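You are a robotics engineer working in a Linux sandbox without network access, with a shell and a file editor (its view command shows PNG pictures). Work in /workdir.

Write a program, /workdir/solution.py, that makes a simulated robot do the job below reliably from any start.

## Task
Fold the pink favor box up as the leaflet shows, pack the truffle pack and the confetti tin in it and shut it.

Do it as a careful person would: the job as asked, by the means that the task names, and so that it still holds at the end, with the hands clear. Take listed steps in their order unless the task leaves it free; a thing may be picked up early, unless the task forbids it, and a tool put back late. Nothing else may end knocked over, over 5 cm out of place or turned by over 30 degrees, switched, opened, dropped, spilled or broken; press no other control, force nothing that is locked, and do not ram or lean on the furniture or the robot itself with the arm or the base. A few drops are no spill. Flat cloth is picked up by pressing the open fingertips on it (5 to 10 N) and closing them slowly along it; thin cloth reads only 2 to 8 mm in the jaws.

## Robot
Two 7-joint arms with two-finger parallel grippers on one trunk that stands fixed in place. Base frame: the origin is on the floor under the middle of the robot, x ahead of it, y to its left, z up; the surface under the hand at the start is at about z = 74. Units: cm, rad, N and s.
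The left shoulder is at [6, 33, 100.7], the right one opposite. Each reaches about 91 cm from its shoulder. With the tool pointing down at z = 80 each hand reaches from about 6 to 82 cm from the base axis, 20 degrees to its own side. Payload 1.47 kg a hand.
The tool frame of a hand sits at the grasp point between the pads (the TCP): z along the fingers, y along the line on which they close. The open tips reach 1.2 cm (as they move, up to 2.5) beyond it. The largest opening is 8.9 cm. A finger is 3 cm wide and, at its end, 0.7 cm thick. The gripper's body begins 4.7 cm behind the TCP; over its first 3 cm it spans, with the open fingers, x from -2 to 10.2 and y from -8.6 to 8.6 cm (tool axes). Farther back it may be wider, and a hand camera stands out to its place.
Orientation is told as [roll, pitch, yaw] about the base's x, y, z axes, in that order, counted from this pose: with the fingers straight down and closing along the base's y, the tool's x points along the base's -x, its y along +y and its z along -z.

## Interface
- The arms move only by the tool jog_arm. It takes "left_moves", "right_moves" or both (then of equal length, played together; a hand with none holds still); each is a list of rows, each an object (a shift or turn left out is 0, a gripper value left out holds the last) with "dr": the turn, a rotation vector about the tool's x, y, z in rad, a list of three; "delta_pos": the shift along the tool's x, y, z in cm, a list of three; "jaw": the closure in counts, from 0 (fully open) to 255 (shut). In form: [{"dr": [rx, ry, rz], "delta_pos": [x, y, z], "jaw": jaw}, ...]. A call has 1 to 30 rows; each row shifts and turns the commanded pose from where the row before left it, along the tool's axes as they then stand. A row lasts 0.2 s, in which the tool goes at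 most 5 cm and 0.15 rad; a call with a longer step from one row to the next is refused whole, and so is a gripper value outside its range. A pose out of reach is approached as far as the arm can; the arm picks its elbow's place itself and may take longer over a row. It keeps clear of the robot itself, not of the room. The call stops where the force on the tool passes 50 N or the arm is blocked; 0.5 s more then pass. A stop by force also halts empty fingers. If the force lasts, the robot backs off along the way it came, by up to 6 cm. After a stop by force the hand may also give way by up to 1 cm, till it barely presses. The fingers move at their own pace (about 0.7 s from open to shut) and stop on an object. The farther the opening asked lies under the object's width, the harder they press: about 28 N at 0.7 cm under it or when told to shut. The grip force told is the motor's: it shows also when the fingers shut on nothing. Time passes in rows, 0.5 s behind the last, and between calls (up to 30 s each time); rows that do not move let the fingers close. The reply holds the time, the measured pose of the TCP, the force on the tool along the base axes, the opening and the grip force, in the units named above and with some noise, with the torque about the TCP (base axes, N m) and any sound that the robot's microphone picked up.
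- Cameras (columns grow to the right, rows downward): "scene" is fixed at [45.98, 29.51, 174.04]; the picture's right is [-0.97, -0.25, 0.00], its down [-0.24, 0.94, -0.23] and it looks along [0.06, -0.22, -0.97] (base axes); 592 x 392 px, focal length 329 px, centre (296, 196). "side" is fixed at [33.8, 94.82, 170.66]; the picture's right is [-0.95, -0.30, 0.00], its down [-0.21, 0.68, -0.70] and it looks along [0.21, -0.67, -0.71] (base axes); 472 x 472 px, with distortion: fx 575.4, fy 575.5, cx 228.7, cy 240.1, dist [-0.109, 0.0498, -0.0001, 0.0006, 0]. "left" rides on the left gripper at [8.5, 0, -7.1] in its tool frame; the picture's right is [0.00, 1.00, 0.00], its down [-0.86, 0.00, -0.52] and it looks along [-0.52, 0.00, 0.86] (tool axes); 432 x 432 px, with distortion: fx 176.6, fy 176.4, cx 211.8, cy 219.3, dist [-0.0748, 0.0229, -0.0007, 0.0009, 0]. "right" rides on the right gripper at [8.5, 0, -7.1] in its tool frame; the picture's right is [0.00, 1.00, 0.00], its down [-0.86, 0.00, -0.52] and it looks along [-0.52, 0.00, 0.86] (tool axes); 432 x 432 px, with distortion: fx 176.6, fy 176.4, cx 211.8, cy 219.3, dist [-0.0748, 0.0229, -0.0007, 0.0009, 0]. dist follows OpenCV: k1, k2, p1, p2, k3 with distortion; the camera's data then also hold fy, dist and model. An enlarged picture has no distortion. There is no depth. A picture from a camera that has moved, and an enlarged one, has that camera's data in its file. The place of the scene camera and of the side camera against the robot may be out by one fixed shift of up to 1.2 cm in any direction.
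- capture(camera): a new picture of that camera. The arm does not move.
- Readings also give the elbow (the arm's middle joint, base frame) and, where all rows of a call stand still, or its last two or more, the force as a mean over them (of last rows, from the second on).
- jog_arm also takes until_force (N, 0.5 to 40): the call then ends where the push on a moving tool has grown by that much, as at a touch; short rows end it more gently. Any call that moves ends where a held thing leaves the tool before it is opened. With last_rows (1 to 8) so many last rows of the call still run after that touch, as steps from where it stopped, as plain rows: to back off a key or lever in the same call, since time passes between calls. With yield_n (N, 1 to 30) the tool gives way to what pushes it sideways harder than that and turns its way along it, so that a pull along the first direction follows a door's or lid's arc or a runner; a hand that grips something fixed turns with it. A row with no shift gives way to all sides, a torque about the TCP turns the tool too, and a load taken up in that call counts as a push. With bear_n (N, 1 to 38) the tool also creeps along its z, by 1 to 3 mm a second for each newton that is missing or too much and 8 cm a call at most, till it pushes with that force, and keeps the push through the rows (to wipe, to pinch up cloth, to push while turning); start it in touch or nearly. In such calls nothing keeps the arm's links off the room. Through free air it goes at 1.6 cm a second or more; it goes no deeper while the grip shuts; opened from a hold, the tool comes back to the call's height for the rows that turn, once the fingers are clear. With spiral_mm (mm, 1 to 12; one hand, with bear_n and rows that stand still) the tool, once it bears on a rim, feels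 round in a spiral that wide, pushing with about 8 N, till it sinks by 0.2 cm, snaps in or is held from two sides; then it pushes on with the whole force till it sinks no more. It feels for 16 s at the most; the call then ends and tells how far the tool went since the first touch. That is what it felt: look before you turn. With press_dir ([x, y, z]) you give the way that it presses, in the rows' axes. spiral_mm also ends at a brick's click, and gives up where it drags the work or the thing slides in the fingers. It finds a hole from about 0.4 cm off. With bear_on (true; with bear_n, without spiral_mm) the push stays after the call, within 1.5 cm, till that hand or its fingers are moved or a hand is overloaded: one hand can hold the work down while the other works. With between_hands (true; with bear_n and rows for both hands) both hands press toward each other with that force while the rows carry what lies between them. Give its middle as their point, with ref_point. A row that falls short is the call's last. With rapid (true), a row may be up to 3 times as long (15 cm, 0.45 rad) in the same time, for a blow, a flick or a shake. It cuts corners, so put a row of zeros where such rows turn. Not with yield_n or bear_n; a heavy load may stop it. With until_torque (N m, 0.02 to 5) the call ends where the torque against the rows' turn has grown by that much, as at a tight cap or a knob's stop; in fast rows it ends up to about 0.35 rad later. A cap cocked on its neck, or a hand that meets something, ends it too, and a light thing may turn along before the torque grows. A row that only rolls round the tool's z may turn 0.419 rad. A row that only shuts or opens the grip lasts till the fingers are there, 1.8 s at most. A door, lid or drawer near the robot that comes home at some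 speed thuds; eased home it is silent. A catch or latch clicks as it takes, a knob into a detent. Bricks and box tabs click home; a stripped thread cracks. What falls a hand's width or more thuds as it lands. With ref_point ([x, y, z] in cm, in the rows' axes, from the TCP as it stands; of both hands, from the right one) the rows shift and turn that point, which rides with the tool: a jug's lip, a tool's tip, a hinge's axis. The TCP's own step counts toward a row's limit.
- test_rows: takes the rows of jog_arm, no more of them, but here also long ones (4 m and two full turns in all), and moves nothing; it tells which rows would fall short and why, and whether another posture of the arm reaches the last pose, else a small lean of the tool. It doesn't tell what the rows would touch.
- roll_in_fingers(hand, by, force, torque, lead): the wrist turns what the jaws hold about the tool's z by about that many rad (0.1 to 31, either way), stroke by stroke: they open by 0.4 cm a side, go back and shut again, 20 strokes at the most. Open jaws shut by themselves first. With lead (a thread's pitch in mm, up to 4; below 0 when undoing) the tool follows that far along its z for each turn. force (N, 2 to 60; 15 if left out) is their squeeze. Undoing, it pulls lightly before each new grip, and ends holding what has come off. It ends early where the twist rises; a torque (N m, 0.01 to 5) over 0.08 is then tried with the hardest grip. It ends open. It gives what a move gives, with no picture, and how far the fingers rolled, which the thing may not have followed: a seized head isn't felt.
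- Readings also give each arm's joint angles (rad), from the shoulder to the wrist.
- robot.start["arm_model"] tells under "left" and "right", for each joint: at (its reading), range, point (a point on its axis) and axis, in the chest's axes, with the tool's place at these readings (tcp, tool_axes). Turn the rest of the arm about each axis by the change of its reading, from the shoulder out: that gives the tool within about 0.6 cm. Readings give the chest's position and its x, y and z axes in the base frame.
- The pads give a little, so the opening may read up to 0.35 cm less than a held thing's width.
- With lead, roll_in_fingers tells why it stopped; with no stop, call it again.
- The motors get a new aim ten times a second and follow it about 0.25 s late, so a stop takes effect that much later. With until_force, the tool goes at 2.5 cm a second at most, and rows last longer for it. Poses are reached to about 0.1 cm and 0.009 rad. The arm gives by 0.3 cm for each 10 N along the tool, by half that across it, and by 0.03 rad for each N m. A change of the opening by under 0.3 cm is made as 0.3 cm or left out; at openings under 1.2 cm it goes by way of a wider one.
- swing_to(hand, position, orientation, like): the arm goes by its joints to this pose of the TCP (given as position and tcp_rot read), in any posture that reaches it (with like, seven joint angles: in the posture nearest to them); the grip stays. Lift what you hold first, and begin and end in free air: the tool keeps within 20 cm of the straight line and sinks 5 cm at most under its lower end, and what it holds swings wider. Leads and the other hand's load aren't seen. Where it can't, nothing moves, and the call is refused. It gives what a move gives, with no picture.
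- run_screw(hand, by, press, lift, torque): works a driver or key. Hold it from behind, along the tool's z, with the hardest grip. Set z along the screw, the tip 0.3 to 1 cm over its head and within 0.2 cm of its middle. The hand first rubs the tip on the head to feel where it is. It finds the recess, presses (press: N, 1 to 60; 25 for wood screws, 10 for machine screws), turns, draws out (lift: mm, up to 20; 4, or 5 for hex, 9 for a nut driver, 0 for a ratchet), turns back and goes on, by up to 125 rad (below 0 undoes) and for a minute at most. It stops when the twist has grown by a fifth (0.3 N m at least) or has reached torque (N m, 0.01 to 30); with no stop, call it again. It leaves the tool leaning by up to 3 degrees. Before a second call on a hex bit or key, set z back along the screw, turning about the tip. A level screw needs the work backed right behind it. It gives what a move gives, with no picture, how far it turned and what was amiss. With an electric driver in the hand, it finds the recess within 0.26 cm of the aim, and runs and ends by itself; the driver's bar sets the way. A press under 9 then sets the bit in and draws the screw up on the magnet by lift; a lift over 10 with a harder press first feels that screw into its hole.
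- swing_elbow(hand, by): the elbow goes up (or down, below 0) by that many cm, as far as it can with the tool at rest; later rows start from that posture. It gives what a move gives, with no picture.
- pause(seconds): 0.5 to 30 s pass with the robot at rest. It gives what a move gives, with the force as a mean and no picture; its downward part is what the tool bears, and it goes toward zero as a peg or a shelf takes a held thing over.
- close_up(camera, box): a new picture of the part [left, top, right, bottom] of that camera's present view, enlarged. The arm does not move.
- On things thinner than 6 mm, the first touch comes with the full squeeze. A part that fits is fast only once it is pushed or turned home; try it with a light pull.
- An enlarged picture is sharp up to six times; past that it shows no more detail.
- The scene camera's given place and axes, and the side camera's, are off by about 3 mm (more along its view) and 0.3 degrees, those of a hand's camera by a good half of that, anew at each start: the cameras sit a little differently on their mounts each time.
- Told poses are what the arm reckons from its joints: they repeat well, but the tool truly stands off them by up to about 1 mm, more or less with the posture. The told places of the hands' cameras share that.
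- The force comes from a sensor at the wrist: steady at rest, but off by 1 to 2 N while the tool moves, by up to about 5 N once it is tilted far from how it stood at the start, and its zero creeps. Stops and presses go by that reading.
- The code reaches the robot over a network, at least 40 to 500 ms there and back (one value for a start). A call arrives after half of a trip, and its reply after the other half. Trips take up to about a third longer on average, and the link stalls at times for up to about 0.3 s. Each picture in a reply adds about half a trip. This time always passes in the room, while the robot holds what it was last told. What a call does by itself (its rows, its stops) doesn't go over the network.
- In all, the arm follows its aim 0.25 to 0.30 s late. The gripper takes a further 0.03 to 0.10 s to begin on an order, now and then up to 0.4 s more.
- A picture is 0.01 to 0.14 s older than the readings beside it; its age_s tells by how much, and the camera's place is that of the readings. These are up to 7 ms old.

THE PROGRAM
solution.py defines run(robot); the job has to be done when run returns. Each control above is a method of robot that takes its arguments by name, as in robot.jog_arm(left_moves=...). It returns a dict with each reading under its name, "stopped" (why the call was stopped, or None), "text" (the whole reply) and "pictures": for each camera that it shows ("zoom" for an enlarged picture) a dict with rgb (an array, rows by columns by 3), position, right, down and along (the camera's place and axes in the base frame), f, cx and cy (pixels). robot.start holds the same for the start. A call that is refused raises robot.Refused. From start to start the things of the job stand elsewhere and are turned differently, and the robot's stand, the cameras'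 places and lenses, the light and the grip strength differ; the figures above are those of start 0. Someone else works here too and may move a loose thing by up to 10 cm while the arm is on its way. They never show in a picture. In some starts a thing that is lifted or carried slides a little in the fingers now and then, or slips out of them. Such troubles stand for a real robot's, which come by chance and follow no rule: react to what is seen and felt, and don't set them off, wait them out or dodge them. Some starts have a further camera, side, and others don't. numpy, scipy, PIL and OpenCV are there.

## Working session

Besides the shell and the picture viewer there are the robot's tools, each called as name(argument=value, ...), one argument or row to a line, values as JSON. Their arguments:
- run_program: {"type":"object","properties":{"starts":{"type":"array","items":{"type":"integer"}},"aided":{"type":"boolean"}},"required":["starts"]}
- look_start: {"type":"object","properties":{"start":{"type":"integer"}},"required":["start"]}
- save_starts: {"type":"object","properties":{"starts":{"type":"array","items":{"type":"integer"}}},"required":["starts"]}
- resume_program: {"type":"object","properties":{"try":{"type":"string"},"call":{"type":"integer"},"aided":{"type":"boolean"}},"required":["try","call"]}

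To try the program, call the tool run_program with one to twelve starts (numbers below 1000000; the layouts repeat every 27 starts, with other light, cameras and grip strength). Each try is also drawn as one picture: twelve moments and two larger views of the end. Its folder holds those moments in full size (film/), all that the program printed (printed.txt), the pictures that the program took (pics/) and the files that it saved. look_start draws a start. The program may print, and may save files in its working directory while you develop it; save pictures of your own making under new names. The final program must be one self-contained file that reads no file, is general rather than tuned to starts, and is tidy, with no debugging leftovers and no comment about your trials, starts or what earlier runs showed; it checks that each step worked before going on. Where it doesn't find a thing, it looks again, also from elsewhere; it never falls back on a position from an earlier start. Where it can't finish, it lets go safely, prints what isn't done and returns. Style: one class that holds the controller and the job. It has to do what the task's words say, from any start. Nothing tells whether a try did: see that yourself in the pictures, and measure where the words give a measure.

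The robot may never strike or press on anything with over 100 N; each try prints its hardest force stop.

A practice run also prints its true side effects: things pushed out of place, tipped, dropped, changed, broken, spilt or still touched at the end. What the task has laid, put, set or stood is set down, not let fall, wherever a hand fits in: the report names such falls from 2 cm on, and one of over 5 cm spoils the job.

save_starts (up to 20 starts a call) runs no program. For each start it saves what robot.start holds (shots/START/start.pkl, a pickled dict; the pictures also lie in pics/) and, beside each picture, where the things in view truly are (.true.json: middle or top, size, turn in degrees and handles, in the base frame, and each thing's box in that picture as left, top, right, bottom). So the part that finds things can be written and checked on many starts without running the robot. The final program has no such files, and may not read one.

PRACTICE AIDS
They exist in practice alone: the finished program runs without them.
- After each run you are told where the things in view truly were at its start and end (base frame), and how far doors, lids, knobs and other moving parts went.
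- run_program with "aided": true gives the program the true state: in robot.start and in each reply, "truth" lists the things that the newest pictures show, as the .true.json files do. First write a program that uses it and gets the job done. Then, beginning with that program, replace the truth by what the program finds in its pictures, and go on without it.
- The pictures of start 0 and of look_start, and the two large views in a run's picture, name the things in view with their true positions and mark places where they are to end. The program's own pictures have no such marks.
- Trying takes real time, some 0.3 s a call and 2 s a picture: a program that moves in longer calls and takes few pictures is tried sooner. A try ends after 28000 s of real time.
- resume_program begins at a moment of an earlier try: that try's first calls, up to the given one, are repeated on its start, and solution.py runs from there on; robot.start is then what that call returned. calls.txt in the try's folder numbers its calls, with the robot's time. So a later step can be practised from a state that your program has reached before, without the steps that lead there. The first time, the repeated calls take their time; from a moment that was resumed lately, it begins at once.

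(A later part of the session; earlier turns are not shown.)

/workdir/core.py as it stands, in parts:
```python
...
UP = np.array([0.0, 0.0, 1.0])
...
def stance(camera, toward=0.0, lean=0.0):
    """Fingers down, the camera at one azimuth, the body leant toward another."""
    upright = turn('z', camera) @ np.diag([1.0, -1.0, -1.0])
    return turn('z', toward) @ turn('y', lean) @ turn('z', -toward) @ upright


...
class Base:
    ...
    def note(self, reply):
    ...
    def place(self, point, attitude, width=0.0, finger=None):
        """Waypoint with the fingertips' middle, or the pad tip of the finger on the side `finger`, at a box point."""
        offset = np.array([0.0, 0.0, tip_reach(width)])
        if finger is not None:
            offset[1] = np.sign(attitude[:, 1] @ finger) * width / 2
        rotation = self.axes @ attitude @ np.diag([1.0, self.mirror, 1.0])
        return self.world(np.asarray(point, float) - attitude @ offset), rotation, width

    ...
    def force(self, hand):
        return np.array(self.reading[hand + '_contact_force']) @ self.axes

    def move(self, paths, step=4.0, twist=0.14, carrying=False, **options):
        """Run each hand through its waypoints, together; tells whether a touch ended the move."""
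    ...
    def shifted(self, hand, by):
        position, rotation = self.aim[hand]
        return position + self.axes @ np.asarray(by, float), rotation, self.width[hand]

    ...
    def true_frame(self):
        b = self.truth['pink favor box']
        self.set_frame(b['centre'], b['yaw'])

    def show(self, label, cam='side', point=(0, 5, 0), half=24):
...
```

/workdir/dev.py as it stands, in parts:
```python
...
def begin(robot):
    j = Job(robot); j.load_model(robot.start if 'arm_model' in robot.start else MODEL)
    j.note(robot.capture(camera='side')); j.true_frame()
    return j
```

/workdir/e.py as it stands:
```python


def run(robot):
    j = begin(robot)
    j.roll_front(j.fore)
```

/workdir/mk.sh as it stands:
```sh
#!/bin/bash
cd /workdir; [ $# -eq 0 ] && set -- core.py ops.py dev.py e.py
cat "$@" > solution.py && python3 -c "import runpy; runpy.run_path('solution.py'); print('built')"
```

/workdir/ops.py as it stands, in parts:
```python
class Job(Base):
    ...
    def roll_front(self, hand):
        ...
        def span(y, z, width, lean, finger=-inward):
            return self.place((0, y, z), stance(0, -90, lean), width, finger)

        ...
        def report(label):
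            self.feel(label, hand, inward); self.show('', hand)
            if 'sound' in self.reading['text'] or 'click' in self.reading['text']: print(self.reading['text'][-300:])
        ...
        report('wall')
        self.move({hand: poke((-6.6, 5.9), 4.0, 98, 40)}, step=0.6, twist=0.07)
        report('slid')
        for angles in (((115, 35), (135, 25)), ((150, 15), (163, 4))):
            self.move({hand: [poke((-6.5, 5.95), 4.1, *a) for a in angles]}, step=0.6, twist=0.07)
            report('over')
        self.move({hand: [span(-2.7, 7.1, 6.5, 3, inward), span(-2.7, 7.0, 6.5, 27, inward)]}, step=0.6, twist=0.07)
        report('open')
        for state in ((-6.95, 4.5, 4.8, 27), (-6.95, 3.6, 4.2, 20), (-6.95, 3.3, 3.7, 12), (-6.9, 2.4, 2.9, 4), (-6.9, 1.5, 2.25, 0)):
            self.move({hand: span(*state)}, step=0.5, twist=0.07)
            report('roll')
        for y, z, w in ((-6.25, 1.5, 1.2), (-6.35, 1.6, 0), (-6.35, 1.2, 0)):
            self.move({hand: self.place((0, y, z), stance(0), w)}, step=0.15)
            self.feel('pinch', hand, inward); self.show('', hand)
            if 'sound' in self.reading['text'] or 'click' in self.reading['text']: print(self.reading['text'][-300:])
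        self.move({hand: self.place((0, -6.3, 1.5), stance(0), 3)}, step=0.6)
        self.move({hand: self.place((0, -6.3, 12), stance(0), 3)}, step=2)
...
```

resume_program(
  try="035_start20",
  call=194,
  aided=true,
)

```text
start 20: the program ran to its end; ended at 465 s after 35 calls; force stops 0; side effects: favor is still touched; picture: runs/036_start20/film.png
truly, at the start (base frame, cm): pink favor box middle [56.3, -4.6, 74.1], turned 0.0 degrees; truffle pack middle [54.7, -32.8, 74.9], turned 177.0 degrees; pink favor box inside top [56.3, -4.5, 74.3], turned 0.0 degrees; confetti tin middle [70.2, 27.6, 74.9], turned -93.0 degrees; pink favor box left front ear middle [44.8, -13.9, 74.1], turned to -0.0 degrees (shut 90.0, open 0.0); pink favor box inner wall middle [56.3, -20.5, 74.1], turned to -0.0 degrees (shut 90.0, open 0.0); pink favor box wall top middle [56.3, -17.4, 74.1], turned to -0.0 degrees (shut 90.0, open 0.0); pink favor box front wall middle [56.3, -14.2, 74.1], turned to -0.0 degrees (shut 90.0, open 0.0); pink favor box left side middle [44.8, -4.6, 74.1], turned to -0.0 degrees (shut 90.0, open 0.0); coupe glass middle [54.1, -41.7, 78.4], turned -90.0 degrees; pink favor box left back ear middle [44.8, 4.6, 74.1], turned to 0.0 degrees (shut 90.0, open 0.0); coupe glass middle [51.5, -51.5, 78.4], turned -90.0 degrees; pink favor box right front ear middle [67.8, -13.9, 74.1], turned to -0.0 degrees (shut 90.0, open 0.0); coupe glass middle [61.9, -48.1, 78.4], turned -90.0 degrees; coupe glass middle [69.3, -41.2, 78.4], turned -90.0 degrees; pink favor box back wall middle [56.3, 4.9, 74.1], turned to -0.0 degrees (shut 90.0, open 0.0)
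truly, at the end (base frame, cm): pink favor box middle [55.4, -5.4, 74.1], turned 0.0 degrees; truffle pack middle [54.7, -32.8, 74.9], turned 177.0 degrees; pink favor box inside top [55.4, -5.2, 74.3], turned 0.0 degrees; confetti tin middle [70.2, 27.6, 74.9], turned -93.0 degrees; pink favor box back wall middle [55.5, 4.1, 74.1], turned to -0.0 degrees (shut 90.0, open 0.0); pink favor box right back ear middle [61.2, 1.4, 77.0], turned to 80.9 degrees (shut 90.0, open 0.0); pink favor box left back ear middle [49.6, 1.4, 77.1], turned to 82.1 degrees (shut 90.0, open 0.0); pink favor box inner wall middle [55.4, -12.8, 80.4], turned to 46.3 degrees (shut 90.0, open 0.0); pink favor box wall top middle [55.4, -15.5, 78.9], turned to 57.3 degrees (shut 90.0, open 0.0); pink favor box lid middle [55.5, 13.1, 74.2], turned to 0.1 degrees (shut 90.0, open 0.0); pink favor box right side middle [64.1, -5.4, 77.0], turned to 90.7 degrees (shut 90.0, open 0.0); pink favor box left side middle [46.7, -5.4, 77.0], turned to 88.4 degrees (shut 90.0, open 0.0); pink favor box front wall middle [55.4, -13.8, 76.4], turned to 51.4 degrees (shut 90.0, open 0.0); pink favor box left front ear middle [49.6, -11.9, 77.1], turned to 86.0 degrees (shut 90.0, open 0.0); pink favor box right front ear middle [61.1, -11.8, 77.0], turned to 87.9 degrees (shut 90.0, open 0.0); pink favor box right lid wing middle [65.8, 13.4, 74.2], turned to 0.1 degrees (shut 90.0, open 0.0)
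truly, parts that move: pink favor box left front ear turns from 90 (shut) to 0 (open) degrees: -0 at the start, -0 to 94.4 on the way, 86 at the end; pink favor box inner wall turns from 90 (shut) to 0 (open) degrees: -0 at the start, -0.1 to 81.3 on the way, 46.3 at the end; pink favor box wall top turns from 90 (shut) to 0 (open) degrees: -0 at the start, -0 to 97.6 on the way, 57.3 at the end; pink favor box front wall turns from 90 (shut) to 0 (open) degrees: -0 at the start, -0 to 90.5 on the way, 51.4 at the end; pink favor box left side turns from 90 (shut) to 0 (open) degrees: -0 at the start, -0 to 92 on the way, 88.4 at the end; pink favor box left back ear turns from 90 (shut) to 0 (open) degrees: 0 at the start, 0 to 82.2 on the way, 82.1 at the end; pink favor box right front ear turns from 90 (shut) to 0 (open) degrees: -0 at the start, -0 to 90.4 on the way, 87.9 at the end; pink favor box back wall turns from 90 (shut) to 0 (open) degrees: -0 at the start, -0 to -0 on the way, -0 at the end
   wall right tip [ 0.03 -7.52  4.33] F [-0.5 -2.9  0.3] w 0.0 g 19.8
424s : fw=84 iw=1 lbe=82 lfe=89 ls=85 rbe=81 rfe=90 rs=92 wt=12 | box [55.5, -4.5, 74.1] 0.0 0
   slid right tip [-0.03 -6.65  9.45] F [-0.2 -0.8 -0.4] w 0.0 g 20.5
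428s : fw=87 wt=14 | box [55.5, -4.5, 74.1] 0.0 0
   over right tip [ 0.05 -4.37  8.68] F [-0.4 -3.3  1.4] w 0.0 g 20.4
430s : fw=90 iw=12 lfe=92 rfe=90 wt=33 | box [55.5, -4.5, 74.1] 0.0 0
   over right tip [ 0.08 -3.16  7.37] F [-1.  -1.8  3.6] w 0.0 g 19.8
433s : lfe=94 ls=86 wt=60 | box [55.5, -4.5, 74.1] 0.0 0
   open right tip [ 0.   -2.6   7.07] F [0.6 0.5 2.8] w 6.55 g 1.5
438s : fw=87 iw=10 lfe=91 rfe=90 wt=70 | box [55.5, -4.5, 74.1] 0.0 0
   roll right tip [ 0.   -2.58  6.68] F [-0.5 -0.6  1.9] w 4.88 g 1.2
440s : ls=87 wt=76 | box [55.5, -4.5, 74.1] 0.0 0
      (resume) stopped in row 3 (right hand): the held thing left the tool; the commanded pose is now the measured one
   roll right tip [ 0.04 -2.99  5.06] F [0.7 0.4 2.6] w 4.22 g 1.4
444s : iw=12 lfe=90 ls=90 wt=95 | box [55.5, -4.5, 74.1] 0.0 0
      (resume) stopped in row 2 (right hand): the held thing left the tool; the commanded pose is now the measured one
   roll right tip [ 0.01 -3.27  4.22] F [-0.7  0.8  5.1] w 3.81 g 1.3
448s : fw=88 iw=25 wt=98 | box [55.5, -4.5, 74.1] 0.0 0
   roll right tip [ 0.02 -3.97  2.62] F [-0.3  1.   4.2] w 2.92 g 0.9
450s : iw=51 | box [55.5, -4.6, 74.1] 0.0 0
   roll right tip [ 0.07 -4.5   1.75] F [-0.9  1.4  7.8] w 2.41 g 3.5
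452s : iw=63 | box [55.5, -4.6, 74.1] 0.0 0
   pinch right tip [ 0.06 -4.88  1.75] F [-0.3  3.6  6.5] w 2.07 g 24.2
455s : iw=78 wt=87 | box [55.5, -4.7, 74.1] 0.0 0
   pinch right tip [ 0.06 -4.93  1.75] F [-0.3  4.   6.3] w 2.04 g 22.9
457s : iw=80 wt=85 | box [55.5, -4.7, 74.1] 0.0 0
   pinch right tip [ 0.09 -4.99  1.76] F [-4.1  2.6 14.3] w 2.0 g 22.3
460s : iw=81 wt=84 | box [55.5, -4.7, 74.1] 0.0 0
464s free: fw=51 iw=46 lfe=86 ls=88 rfe=88 rs=91 wt=57 | box [55.4, -5.4, 74.1] 0.0 0
```

```bash
cd /workdir && python3 - <<'EOF'
s=open('dev.py').read()
s=s.replace("    j.note(robot.capture(camera='side')); j.true_frame()\n","""    j.note(robot.capture(camera='side')); j.true_frame()
    for h in j.aim:
        f = j.force(h)[2]
        if f > 8: j.aim[h] = j.aim[h][0] - UP * f / 17, j.aim[h][1]
""")
open('dev.py','w').write(s)
s=open('ops.py').read()
i=s.index("        for state in ((-6.95, 4.5, 4.8, 27)")
s=s[:i]+'''        self.move({hand: [span(*s) for s in ((-6.95, 4.5, 4.8, 27), (-6.95, 3.6, 4.2, 20), (-6.95, 3.3, 3.7, 12), (-6.9, 2.4, 2.9, 4), (-6.9, 0.95, 2.7, 0))]}, step=0.5, twist=0.07)
        report('roll')
        self.move({hand: self.place((0, -5.9, 1.05), stance(0), 0)}, step=0.6)
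        report('pinch')
        for k in range(5):
            self.move({hand: self.shifted(hand, (0, -0.15, 0.12))}, step=0.15)
            report('pinch')
            if self.reading[hand + '_gripper_width'] < 1.2: break
        self.move({hand: self.place((0, -6.3, 1.5), stance(0), 3)}, step=0.6)
        self.move({hand: self.place((0, -6.3, 12), stance(0), 3)}, step=2)
        self.show('free', hand)
'''
open('ops.py','w').write(s)
EOF
./mk.sh
```

```text
built
```

resume_program(
  try="035_start20",
  call=194,
  aided=true,
)

```text
start 20: the program ran to its end; ended at 454 s after 25 calls; force stops 0; side effects: favor is still touched; picture: runs/037_start20/film.png
truly, at the start (base frame, cm): pink favor box middle [56.3, -4.6, 74.1], turned 0.0 degrees; truffle pack middle [54.7, -32.8, 74.9], turned 177.0 degrees; pink favor box inside top [56.3, -4.5, 74.3], turned 0.0 degrees; confetti tin middle [70.2, 27.6, 74.9], turned -93.0 degrees; pink favor box left front ear middle [44.8, -13.9, 74.1], turned to -0.0 degrees (shut 90.0, open 0.0); pink favor box inner wall middle [56.3, -20.5, 74.1], turned to -0.0 degrees (shut 90.0, open 0.0); pink favor box wall top middle [56.3, -17.4, 74.1], turned to -0.0 degrees (shut 90.0, open 0.0); pink favor box front wall middle [56.3, -14.2, 74.1], turned to -0.0 degrees (shut 90.0, open 0.0); pink favor box left side middle [44.8, -4.6, 74.1], turned to -0.0 degrees (shut 90.0, open 0.0); coupe glass middle [54.1, -41.7, 78.4], turned -90.0 degrees; pink favor box left back ear middle [44.8, 4.6, 74.1], turned to 0.0 degrees (shut 90.0, open 0.0); coupe glass middle [51.5, -51.5, 78.4], turned -90.0 degrees; pink favor box right front ear middle [67.8, -13.9, 74.1], turned to -0.0 degrees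 (shut 90.0, open 0.0); coupe glass middle [61.9, -48.1, 78.4], turned -90.0 degrees; coupe glass middle [69.3, -41.2, 78.4], turned -90.0 degrees; pink favor box back wall middle [56.3, 4.9, 74.1], turned to -0.0 degrees (shut 90.0, open 0.0)
truly, at the end (base frame, cm): pink favor box middle [55.5, -4.5, 74.1], turned 0.0 degrees; truffle pack middle [54.7, -32.8, 74.9], turned 177.0 degrees; pink favor box inside top [55.5, -4.3, 74.3], turned 0.0 degrees; confetti tin middle [70.2, 27.6, 74.9], turned -93.0 degrees; pink favor box back wall middle [55.5, 5.0, 74.2], turned to 0.0 degrees (shut 90.0, open 0.0); pink favor box right back ear middle [61.1, 2.3, 76.9], turned to 80.8 degrees (shut 90.0, open 0.0); pink favor box left back ear middle [49.7, 2.2, 77.0], turned to 82.1 degrees (shut 90.0, open 0.0); pink favor box wall top middle [55.5, -10.9, 79.9], turned to 76.5 degrees (shut 90.0, open 0.0); pink favor box right side middle [64.0, -4.5, 77.0], turned to 91.3 degrees (shut 90.0, open 0.0); pink favor box inner wall middle [55.5, -10.5, 77.2], turned to 102.6 degrees (shut 90.0, open 0.0); pink favor box left side middle [46.8, -4.5, 77.0], turned to 90.0 degrees (shut 90.0, open 0.0); pink favor box front wall middle [55.5, -11.2, 77.0], turned to 89.7 degrees (shut 90.0, open 0.0); pink favor box lid middle [55.5, 14.0, 74.2], turned to -0.1 degrees (shut 90.0, open 0.0); pink favor box left front ear middle [49.7, -10.9, 77.0], turned to 89.6 degrees (shut 90.0, open 0.0); pink favor box right front ear middle [61.1, -10.9, 76.9], turned to 89.6 degrees (shut 90.0, open 0.0); pink favor box right lid wing middle [65.8, 14.3, 74.2], turned to 0.1 degrees (shut 90.0, open 0.0)
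truly, parts that move: pink favor box left front ear turns from 90 (shut) to 0 (open) degrees: -0 at the start, -0 to 94.4 on the way, 89.6 at the end; pink favor box inner wall turns from 90 (shut) to 0 (open) degrees: -0 at the start, -0 to 109.3 on the way, 102.6 at the end; pink favor box wall top turns from 90 (shut) to 0 (open) degrees: -0 at the start, -0 to 97.2 on the way, 76.5 at the end; pink favor box front wall turns from 90 (shut) to 0 (open) degrees: -0 at the start, -0 to 90.5 on the way, 89.7 at the end; pink favor box left side turns from 90 (shut) to 0 (open) degrees: -0 at the start, -0 to 90.1 on the way, 90 at the end; pink favor box left back ear turns from 90 (shut) to 0 (open) degrees: 0 at the start, 0 to 82.2 on the way, 82.1 at the end; pink favor box right front ear turns from 90 (shut) to 0 (open) degrees: -0 at the start, -0 to 90.2 on the way, 89.6 at the end; pink favor box back wall turns from 90 (shut) to 0 (open) degrees: -0 at the start, -0 to -0 on the way, 0 at the end
   wall right tip [ 0.05 -7.47  4.4 ] F [-1.  -3.1  0.2] w 0.0 g 20.7
425s : fw=85 iw=1 lbe=82 lfe=89 ls=85 rbe=81 rfe=90 rs=92 wt=12 | box [55.5, -4.5, 74.1] 0.0 0
   slid right tip [ 0.08 -6.62  9.5 ] F [-0.4 -1.  -0.1] w 0.0 g 20.8
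428s : fw=87 wt=14 | box [55.5, -4.5, 74.1] 0.0 0
   over right tip [ 0.03 -4.32  8.8 ] F [-0.4 -3.9  1.1] w 0.0 g 20.2
431s : fw=90 iw=12 lfe=92 wt=32 | box [55.5, -4.5, 74.1] 0.0 0
   over right tip [ 0.08 -3.14  7.43] F [-1.  -2.2  2.9] w 0.0 g 20.0
434s : lfe=94 wt=60 | box [55.5, -4.5, 74.1] 0.0 0
   open right tip [ 0.05 -2.62  7.21] F [0.8 0.2 2.3] w 6.55 g 1.2
438s : fw=89 iw=9 lfe=93 ls=86 wt=66 | box [55.5, -4.5, 74.1] 0.0 0
   roll right tip [ 0.06 -4.1   1.15] F [0.2 0.7 3.5] w 2.66 g 1.5
443s : iw=62 lfe=90 ls=90 wt=97 | box [55.5, -4.5, 74.1] 0.0 0
   pinch right tip [ 0.06 -4.81  1.11] F [ 0.4 -0.8  4.3] w 1.96 g 24.5
445s : iw=91 wt=78 | box [55.5, -4.5, 74.1] 0.0 0
   pinch right tip [ 0.04 -5.12  1.13] F [1.7 0.3 2. ] w 1.63 g 15.9
447s : fw=90 iw=109 wt=71 | box [55.5, -4.5, 74.1] 0.0 0
   pinch right tip [ 0.05 -5.82  1.14] F [ 0.8 -2.4  0.9] w 0.93 g 17.9
449s :  | box [55.5, -4.5, 74.1] 0.0 0
454s free: iw=103 wt=76 | box [55.5, -4.5, 74.1] 0.0 0
```

```bash
cd /workdir && cat core.py && cat mk.sh p.sh
```

```text
import re

import cv2
import numpy as np
from scipy.spatial.transform import Rotation as Rot

np.set_printoptions(suppress=True, precision=2, linewidth=160)
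TOOL_DOWN = np.diag([-1.0, 1.0, -1.0])
UP = np.array([0.0, 0.0, 1.0])
OPEN = 8.9


def turn(axis, degrees):
    return Rot.from_euler(axis, degrees, degrees=True).as_matrix()


def unit(v):
    v = np.asarray(v, float)
    return v / np.linalg.norm(v)


def heading(azimuth):
    return turn('z', azimuth)[:, 0]


def stance(camera, toward=0.0, lean=0.0):
    """Fingers down, the camera at one azimuth, the body leant toward another."""
    upright = turn('z', camera) @ np.diag([1.0, -1.0, -1.0])
    return turn('z', toward) @ turn('y', lean) @ turn('z', -toward) @ upright


def tip_reach(width):
    """How far the fingertips stand beyond the TCP at this opening."""
    return np.sqrt(5.5 ** 2 - (width / 2 - 1) ** 2) - 3.02


def project(picture, points):
    d = np.asarray(points, float) - picture['position']
    depth = d @ picture['along']
    x, y = d @ picture['right'] / depth, d @ picture['down'] / depth
    if picture.get('dist') is not None:
        k1, k2, p1, p2, k3 = picture['dist']
        r = x * x + y * y
        s = 1 + k1 * r + k2 * r * r + k3 * r ** 3
        x, y = x * s + 2 * p1 * x * y + p2 * (r + 2 * x * x), y * s + p1 * (r + 2 * y * y) + 2 * p2 * x * y
    return np.stack([picture['cx'] + picture['f'] * x, picture['cy'] + picture.get('fy', picture['f']) * y], -1)


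class Trouble(Exception):
    pass


class Base:
    def __init__(self, robot):
        self.robot = robot
        self.reading = robot.start
        self.truth, self.views, self.shown = {}, {}, {}
        self.note(robot.start)
        self.aim = {hand: self.pose(hand) for hand in ('left', 'right')}
        self.width = {hand: self.reading[hand + '_gripper_width'] for hand in ('left', 'right')}
        self.table = 74.0

    def note(self, reply):
        if 'left_position' in reply:
            self.reading = reply
        for name, picture in reply.get('pictures', {}).items():
            if name in ('scene', 'side'):
                self.views[name] = picture
        for thing in reply.get('truth') or []:
            self.truth[thing['name']] = thing
        return reply

    def pose(self, hand):
        rotation = Rot.from_euler('xyz', self.reading[hand + '_tcp_rot']).as_matrix() @ TOOL_DOWN
        return np.array(self.reading[hand + '_position'], float), rotation

    def set_frame(self, origin, yaw):
        """Box axes: X away from the robot, Y toward the lid; mirrored where the lid lies to the right."""
        self.origin = np.array([origin[0], origin[1], self.table])
        self.yaw = yaw
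        self.mirror = 1.0 if np.cos(np.radians(yaw)) > 0 else -1.0
        self.axes = turn('z', yaw) @ np.diag([self.mirror, 1.0, 1.0])
        self.fore, self.aft = ('right', 'left') if self.mirror > 0 else ('left', 'right')

    def world(self, point):
        return self.origin + np.asarray(point, float) @ self.axes.T

    def place(self, point, attitude, width=0.0, finger=None):
        """Waypoint with the fingertips' middle, or the pad tip of the finger on the side `finger`, at a box point."""
        offset = np.array([0.0, 0.0, tip_reach(width)])
        if finger is not None:
            offset[1] = np.sign(attitude[:, 1] @ finger) * width / 2
        rotation = self.axes @ attitude @ np.diag([1.0, self.mirror, 1.0])
        return self.world(np.asarray(point, float) - attitude @ offset), rotation, width

    def tip(self, hand, finger=None, aimed=False):
        """Box point of the fingertips' middle or of one pad tip."""
        position, rotation = self.aim[hand] if aimed else self.pose(hand)
        width = self.width[hand] if aimed else self.reading[hand + '_gripper_width']
        point = position + rotation[:, 2] * tip_reach(width)
        if finger is not None:
            point = point + rotation[:, 1] * np.sign(rotation[:, 1] @ self.axes @ finger) * width / 2
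        return (point - self.origin) @ self.axes

    def force(self, hand):
        return np.array(self.reading[hand + '_contact_force']) @ self.axes

    def move(self, paths, step=4.0, twist=0.14, carrying=False, **options):
        """Run each hand through its waypoints, together; tells whether a touch ended the move."""
        paths = {hand: path if isinstance(path, list) else [path] for hand, path in paths.items()}
        poses = {hand: [(*self.aim[hand], self.width[hand])] for hand in paths}
        for i in range(max(map(len, paths.values()))):
            legs = {}
            for hand, path in paths.items():
                (p0, r0, w0), (p1, r1, w1) = poses[hand][-1], path[min(i, len(path) - 1)]
                legs[hand] = p1 - p0, Rot.from_matrix(r0.T @ r1).as_rotvec(), w1 - w0
            count = int(np.ceil(max(max(np.linalg.norm(dp) / step, np.linalg.norm(dr) / twist, abs(dw) / step / 2, 0.5)
                                    for dp, dr, dw in legs.values()) - 1e-6))
            for hand, (dp, dr, dw) in legs.items():
                p, r, w = poses[hand][-1]
                poses[hand] += [(p + t * dp, r @ Rot.from_rotvec(t * dr).as_matrix(), w + t * dw)
                                for t in np.arange(1, count + 1) / count]
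        done, total = 0, len(next(iter(poses.values()))) - 1
        while done < total:
            last = min(done + 30, total)
            rows = {hand + '_moves': self.rows(hand, poses[hand][done + 1:last + 1]) for hand in poses}
            reply = self.note(self.robot.jog_arm(**rows, **options))
            stop = reply['stopped'] or ''
            done = done + int(re.search(r'row (\d+)', stop).group(1)) if stop else last
            former = dict(self.aim)
            for hand in poses:
                *self.aim[hand], self.width[hand] = poses[hand][done]
            if stop:
                self.resync(poses, done, 'on the row' in stop)
            if 'out of reach' in reply['text']:
                print(reply['text'][:400])
                raise Trouble('a place is out of reach')
            if 'as much as was asked' in stop:
                return True
            if 'left the tool' in stop and not carrying:
                print('      (resume)', stop)
                self.move({hand: poses[hand][done] if hand in poses else (*former[hand], self.width[hand])
                           for hand in self.aim}, step, twist)
            elif stop:
                raise Trouble('the arm was ' + stop)
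        return False

    def rows(self, hand, poses):
        rows, (p0, r0), w0 = [], self.aim[hand], self.width[hand]
        for p, r, w in poses:
            rows.append({'delta_pos': (r0.T @ (p - p0)).tolist(), 'dr': Rot.from_matrix(r0.T @ r).as_rotvec().tolist()})
            if abs(w - w0) > 1e-6:
                rows[-1]['jaw'] = int(np.clip(round(255 * (1 - w / OPEN)), 0, 255))
            p0, r0, w0 = p, r, w
        return rows

    def resync(self, poses, row, on_line):
        """After a stop the robot aims where it stands, or at the nearest point of the row that it was in."""
        for hand in self.aim:
            line = poses[hand][row][0] - poses[hand][row - 1][0] if hand in poses else np.zeros(3)
            if on_line and np.linalg.norm(line) > 1e-6:
                position, rotation = self.aim[hand]
                self.aim[hand] = position + unit(line) * (unit(line) @ (self.pose(hand)[0] - position)), rotation
            else:
                self.aim[hand] = self.pose(hand)

    def shifted(self, hand, by):
        position, rotation = self.aim[hand]
        return position + self.axes @ np.asarray(by, float), rotation, self.width[hand]

    def steer(self, wishes, directions=np.eye(3), tolerance=1.2, tries=8, give=0.04):
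        """Nudge the hands till the forces on them along these box directions are as wished."""
        for _ in range(tries):
            errors = {hand: np.asarray(wish) - directions @ self.force(hand) for hand, wish in wishes.items()}
            if max(np.abs(e).max() for e in errors.values()) < tolerance:
                return True
            self.move({hand: self.shifted(hand, -give * e @ directions) for hand, e in errors.items()}, step=0.4)
        return False

    # ---- development helpers
    def arm_fk(self, hand, q):
        m = self.model[hand]
        R = np.eye(3); t = np.zeros(3); P = []; A = []
        Q = Rot.from_rotvec(m['axis'] * (q - m['at'])[:, None]).as_matrix()
        for i in range(7):
            P.append(R @ m['point'][i] + t); A.append(R @ m['axis'][i])
            t = t + R @ (m['point'][i] - Q[i] @ m['point'][i]); R = R @ Q[i]
        return R @ m['tcp'] + t, R @ m['R'], np.array(P), np.array(A)

    def load_model(self, start):
        chest = np.array(start['chest position']); self.model = {}
        for hand, m in start['arm_model'].items():
            if hand in ('left', 'right'):
                ax = np.array(m['axis'])
                self.model[hand] = dict(at=np.array(m['at']), range=np.array(m['range']), point=np.array(m['point']) + chest,
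                                        axis=ax / np.linalg.norm(ax, axis=1)[:, None], tcp=np.array(m['tcp']) + chest,
                                        R=Rot.from_matrix(np.array(m['tool_axes']).T).as_matrix())

    def posture(self, hand, p, R, rest=np.array([0.3, 0.3, 0, 1.8, 0, 1.1, 0]), q=None):
        q = np.array(rest if q is None else q, float); lo, hi = self.model[hand]['range'].T
        for i in range(80):
            t, Q, P, A = self.arm_fk(hand, q)
            e = np.r_[(p - t) / 30, Rot.from_matrix(R @ Q.T).as_rotvec()]
            J = np.vstack([np.cross(A, t - P).T / 30, A.T])
            Ji = J.T @ np.linalg.inv(J @ J.T + 1e-4 * np.eye(6))
            d = Ji @ e
            if i < 70:
                d += (np.eye(7) - Ji @ J) @ ((rest - q) * np.array([.1, .1, .3, .1, .1, .1, 0]))
            if np.abs(d).max() < 1e-4 and np.linalg.norm(e) < 1e-3:
                break
            q = np.clip(q + d * min(1, 0.3 / np.abs(d).max()), lo, hi)
        return q, np.linalg.norm(e)

    def swing(self, hand, waypoint):
        position, rotation, width = waypoint
        like, miss = self.posture(hand, position, rotation)
        self.note(self.robot.swing_to(hand=hand, position=position.tolist(), like=like.tolist(),
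                                      orientation=Rot.from_matrix(rotation @ TOOL_DOWN.T).as_euler('xyz').tolist()))
        self.aim[hand] = position, rotation
        if abs(width - self.width[hand]) > 0.1:
            self.move({hand: waypoint}, step=5)

    def zoom(self, cam, point=(0, 5, 0), half=24):
        if cam in ('left', 'right'):
            return self.note(self.robot.capture(camera=cam))['pictures'][cam]
        if cam not in self.views:
            self.note(self.robot.capture(camera=cam))
        p = self.views[cam]; P = self.world(point); uv = project(p, P); H, W = p['rgb'].shape[:2]
        k = half * p['f'] / ((P - p['position']) @ p['along']); kx = k * W / H
        box = [int(max(0, uv[0] - kx)), int(max(0, uv[1] - k)), int(min(W, uv[0] + kx)), int(min(H, uv[1] + k))]
        return self.note(self.robot.close_up(camera=cam, box=box))['pictures']['zoom']

    def true_frame(self):
        b = self.truth['pink favor box']
        self.set_frame(b['centre'], b['yaw'])

    def show(self, label, cam='side', point=(0, 5, 0), half=24):
        if cam:
            self.zoom(cam, point, half)
        b = self.truth['pink favor box']
        short = lambda n: ''.join(w[0] for w in n[15:].split()) + ('d' if n.endswith(' lid') else '')
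        angles = ' '.join(f"{short(k)}={v['now']:.0f}" for k, v in sorted(self.truth.items()) if 'now' in v and abs(v['now'] - self.shown.get(k, 0)) > 0.9)
        self.shown.update({k: v['now'] for k, v in self.truth.items() if 'now' in v and abs(v['now'] - self.shown.get(k, 0)) > 0.9})
        print(f"{self.reading['time_s']:.0f}s {label}: {angles} | box {b['centre']} {b['yaw']} {b['tilt']}")

    def feel(self, label, hand, finger=None):
        print(f"   {label} {hand} tip {self.tip(hand, finger)} F {self.force(hand)} w {self.reading[hand + '_gripper_width']} g {self.reading[hand + '_grip_force']}")
#!/bin/bash
cd /workdir; [ $# -eq 0 ] && set -- core.py ops.py dev.py e.py
cat "$@" > solution.py && python3 -c "import runpy; runpy.run_path('solution.py'); print('built')"
#!/bin/bash
d=$(ls -d /workdir/runs/* | tail -1); cat $d/printed.txt
```

```bash
cd /workdir && cat ops.py dev.py | cut -c1-260 && cat e.py && tail -5 runs/037_start20/calls.txt
```

```text
class Job(Base):
    def drag(self, centre, yaw):
        spots = {self.fore: (np.array([-2.0, -9.0, 0]), stance(-90, -90, 15)), self.aft: (np.array([-2.0, 17.0, 0]), stance(90, 90, 15))}
        for hand, (spot, att) in spots.items():
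            self.swing(hand, self.place(spot + 16 * UP, att, 4.0))
        self.move({h: self.place(s + 1.5 * UP, a, 4.0) for h, (s, a) in spots.items()})
        self.move({h: self.place(s + 0.15 * UP, a, 4.0) for h, (s, a) in spots.items()}, step=0.4)
        self.steer({h: (0, 0, 8) for h in spots})
        for h in spots: self.feel('drag', h)
        held = {h: (self.tip(h, aimed=True), a) for h, (s, a) in spots.items()}
        o0, y0 = self.origin[:2].copy(), self.yaw
        paths = {h: [] for h in spots}
        for t in np.linspace(0, 1, 7)[1:]:
            self.set_frame(o0 + t * (np.array(centre) - o0), y0 + t * (yaw - y0))
            for h, (s, a) in held.items():
                paths[h].append(self.place(s, a, 4.0))
        self.move(paths, step=1.0)
        for h in spots: self.feel('dragged', h)
        self.move({h: self.shifted(h, 0.7 * UP) for h in spots}, step=0.3)
        self.move({h: self.shifted(h, 12 * UP) for h in spots})

    def hold(self, hand, spot, toward, lean=50, force=25):
        att = stance(toward + 180, toward, lean)
        spot = np.array([*spot, 0.0])
        self.swing(hand, self.place(spot + 14 * UP + 5 * heading(toward), att))
        self.move({hand: self.place(spot + 2.5 * UP, att)})
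        self.move({hand: self.place(spot, att)}, step=0.25, until_force=3)
        self.steer({hand: (0, 0, force)}, give=0.05)
        self.feel('hold', hand)

    def unhold(self, hand):
        self.steer({hand: (0, 0, 4)}, tolerance=4, give=0.05)
        self.move({hand: self.shifted(hand, 1.0 * UP)}, step=0.3)
        self.move({hand: self.shifted(hand, 13 * UP)})

    def hook(self, hand, hinge, azimuth, length, camera, preload=8.0, angle=58, curl=0.0):
        """Carry a flat panel's edge up by friction on a pad; once it stays off the table, take it again from below."""
        out = heading(azimuth); att = stance(camera, azimuth, 2.5)
        at = lambda r, z: self.place(hinge + r * out + z * UP, att, OPEN, out)
        raised = False
        for _ in range(6):
            self.move({hand: at(length + 0.8, 0.8)})
            free = self.force(hand)
            self.move({hand: [at(length + 0.8, -0.15), at(length - 0.15, -0.15)]}, step=0.25)
            self.steer({hand: (preload * (0.6 if raised else 1.0) + free @ out, 2.5 + free[2])}, np.array([out, UP]), tolerance=1.0, give=0.035)
            self.feel('preload', hand, out)
            aim = self.tip(hand, out, aimed=True) - hinge

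            def arc(degrees):
                radius, a = aim @ out - curl * min(degrees / 26, 1.0), np.radians(degrees)
                return at(radius * np.cos(a), aim[2] * np.cos(a) + radius * np.sin(a))
            self.move({hand: arc(30 / length)}, step=0.12)
            self.move({hand: [arc(a) for a in np.linspace(30 / length, 26, 5)[1:]]}, step=0.6)
            self.feel('lifted', hand, out)
            held = (self.force(hand) - free) @ out > 1.5
            if held and raised:
                self.move({hand: [arc(a) for a in np.linspace(26, angle, 6)[1:]]}, step=0.8)
                return
            raised = raised or held
            self.move({hand: at(length + 0.8, length * 0.4)}, step=1.0)
        raise Trouble('an edge would not lift')

    def bend(self, hand, hinge, azimuth, length, camera, angle, press=0, dwell=10):
        """Push a raised panel on past upright, hold it there and let it spring back."""
        out = heading(azimuth); att = stance(camera, azimuth, 2.5)
        at = lambda r, z: self.place(hinge + r * out + z * UP, att, OPEN, out)
        radius = length - 1.7
        polar = lambda a: at(radius * np.cos(a) + 0.15 * np.sin(a), 0.15 + radius * np.sin(a) - 0.15 * np.cos(a))
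        arc = np.radians(np.linspace(85, angle, 6))
        self.move({hand: [polar(a) for a in arc]}, step=0.8)
        if press:
            normal = np.sin(np.radians(angle)) * out - np.cos(np.radians(angle)) * UP
            self.steer({hand: (press,)}, normal[None], tolerance=1.0, give=0.07)
        self.note(self.robot.pause(seconds=dwell))
        self.feel('over', hand, out)
        self.show('over')
        self.move({hand: [polar(a) for a in arc[::-1]] + [at(3.5, radius), at(3.5, 9)]}, step=1.5)

    def fold_ear(self, hand, side, end, angle=148, gap=1.0, radius=4.6, depth=2.8):
        """Take an ear loosely between the pads from above and turn it round its crease."""
        camera = -90 * end * side
        hinge = np.array([side * 8.9, end * 6.35, depth])

        def at(a, width=gap, lift=0.0, out=0.0):
            a *= side * end
            return self.place(hinge + radius * heading(90 * end + a) + (side * out, 0, lift), stance(camera + a), width)
        self.swing(hand, at(0, 4.5, 13, 1.0))
        self.move({hand: [at(0, 4.5, 5, 1.0), at(0, 4.5, 0, 1.0)]}, step=2)
        self.move({hand: at(0)}, step=0.6)
        self.feel('ear grip', hand)
        self.move({hand: [at(a) for a in np.linspace(0, angle, 21)[1:]]})
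        self.note(self.robot.pause(seconds=3))
        self.feel('ear T %s' % (self.reading[hand + '_ft_torque']), hand)
        self.show('ear')
        self.move({hand: [at(a) for a in np.linspace(angle, 80, 12)[1:]]})
        self.move({hand: at(80, 2.5)})
        self.move({hand: at(80, 2.5, 9)})

    @staticmethod
    def inner_wall(wall, top, inner, along):
        """A point on the inner wall, with the front wall at one angle and its two top creases sharing another."""
        ray = lambda a: np.array([0.0, -np.cos(np.radians(a)), np.sin(np.radians(a))])
        return np.array([0, -6.67, 0.15]) + 5.71 * ray(wall) + 0.68 * ray(wall + top) + along * ray(wall + top + inner)

    def raise_front(self, hand):
        out = heading(-90); hinge = np.array([0, -6.67, 0.0]); length = 11.78
        att = stance(0, -90, 2.5)
        at = lambda r, z: self.place(hinge + r * out + z * UP, att, OPEN, out)
        self.swing(hand, at(length + 0.7, 14))
        self.hook(hand, hinge, -90, length, 0, preload=8, angle=50, curl=0.7)
        self.move({hand: [at(5.0, 8.8), at(2.5, 9.3), at(0.8, 9.3)]}, step=0.8)
        self.feel('up', hand, out); self.show('', hand)
        self.move({hand: [at(5.0, 9.0), at(10.5, 7), at(10.5, 15)]}, step=2)
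        self.show('free', hand)

    def right_side(self, hand, side):
        out = heading(90 - 90 * side); att = stance(-90, 90 - 90 * side, 2.5)
        at = lambda x, z: self.place((side * x, -2.5, z), att, 4.0, out)
        self.move({hand: [at(10.6, 14), at(10.6, 4.6)]})
        self.move({hand: at(8.45, 4.6)}, step=0.4)
        self.note(self.robot.pause(seconds=4))
        self.feel('side', hand, out); self.show('', hand)
        self.move({hand: at(10.4, 4.6)}, step=0.5)
        self.move({hand: at(10.4, 14)})

    def roll_front(self, hand):
        inward = heading(90)

        def span(y, z, width, lean, finger=-inward):
            return self.place((0, y, z), stance(0, -90, lean), width, finger)

        def poke(pivot, radius, angle, lean):
            a, b = np.radians(angle), np.radians(lean)
            return span(pivot[0] - radius * np.cos(a) - 0.15 * np.sin(a) - 0.62 * np.cos(b),
                        pivot[1] + radius * np.sin(a) - 0.15 * np.cos(a) - 0.62 * np.sin(b), 0, lean)

        def report(label):
            self.feel(label, hand, inward); self.show('', hand)
            if 'sound' in self.reading['text'] or 'click' in self.reading['text']: print(self.reading['text'][-300:])
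        self.swing(hand, span(-21, 12, 0, 58))
        self.move({hand: span(-17, 3.2, 0, 58)})
        self.move({hand: [poke((-6.67, 0.15), 4.8, a, 58) for a in np.linspace(24, 87, 7)]}, step=0.8)
        report('wall')
        self.move({hand: poke((-6.6, 5.9), 4.0, 98, 40)}, step=0.6, twist=0.07)
        report('slid')
        for angles in (((115, 35), (135, 25)), ((150, 15), (163, 4))):
            self.move({hand: [poke((-6.5, 5.95), 4.1, *a) for a in angles]}, step=0.6, twist=0.07)
            report('over')
        self.move({hand: [span(-2.7, 7.1, 6.5, 3, inward), span(-2.7, 7.0, 6.5, 27, inward)]}, step=0.6, twist=0.07)
        report('open')
        self.move({hand: [span(*s) for s in ((-6.95, 4.5, 4.8, 27), (-6.95, 3.6, 4.2, 20), (-6.95, 3.3, 3.7, 12), (-6.9, 2.4, 2.9, 4), (-6.9, 0.95, 2.7, 0))]}, step=0.5, twist=0.07)
        report('roll')
        self.move({hand: self.place((0, -5.9, 1.05), stance(0), 0)}, step=0.6)
        report('pinch')
        for k in range(5):
            self.move({hand: self.shifted(hand, (0, -0.15, 0.12))}, step=0.15)
            report('pinch')
            if self.reading[hand + '_gripper_width'] < 1.2: break
        self.move({hand: self.place((0, -6.3, 1.5), stance(0), 3)}, step=0.6)
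        self.move({hand: self.place((0, -6.3, 12), stance(0), 3)}, step=2)
        self.show('free', hand)


MODEL = {'arm_model': {'left': {'at': [-0.4597, 0.132, -0.245, 1.6343, 0.034, 1.3811, 2.4333], 'range': [[-3.0543, 3.0543], [-2.0246, 2.0595], [-3.0543, 3.0543], [-0.0524, 3.159], [-3.0543, 3.0543], [-1.6581, 3.1067], [-3.0543, 3.0543]], 'point': [[6.0, 33.0, 

def begin(robot):
    j = Job(robot); j.load_model(robot.start if 'arm_model' in robot.start else MODEL)
    j.note(robot.capture(camera='side')); j.true_frame()
    for h in j.aim:
        f = j.force(h)[2]
        if f > 8: j.aim[h] = j.aim[h][0] - UP * f / 17, j.aim[h][1]
    return j


def run(robot):
    j = begin(robot)
    j.roll_front(j.fore)
215 449.1 s jog_arm
216 449.6 s capture
217 451.4 s jog_arm
218 453.6 s jog_arm
219 454.0 s capture
```

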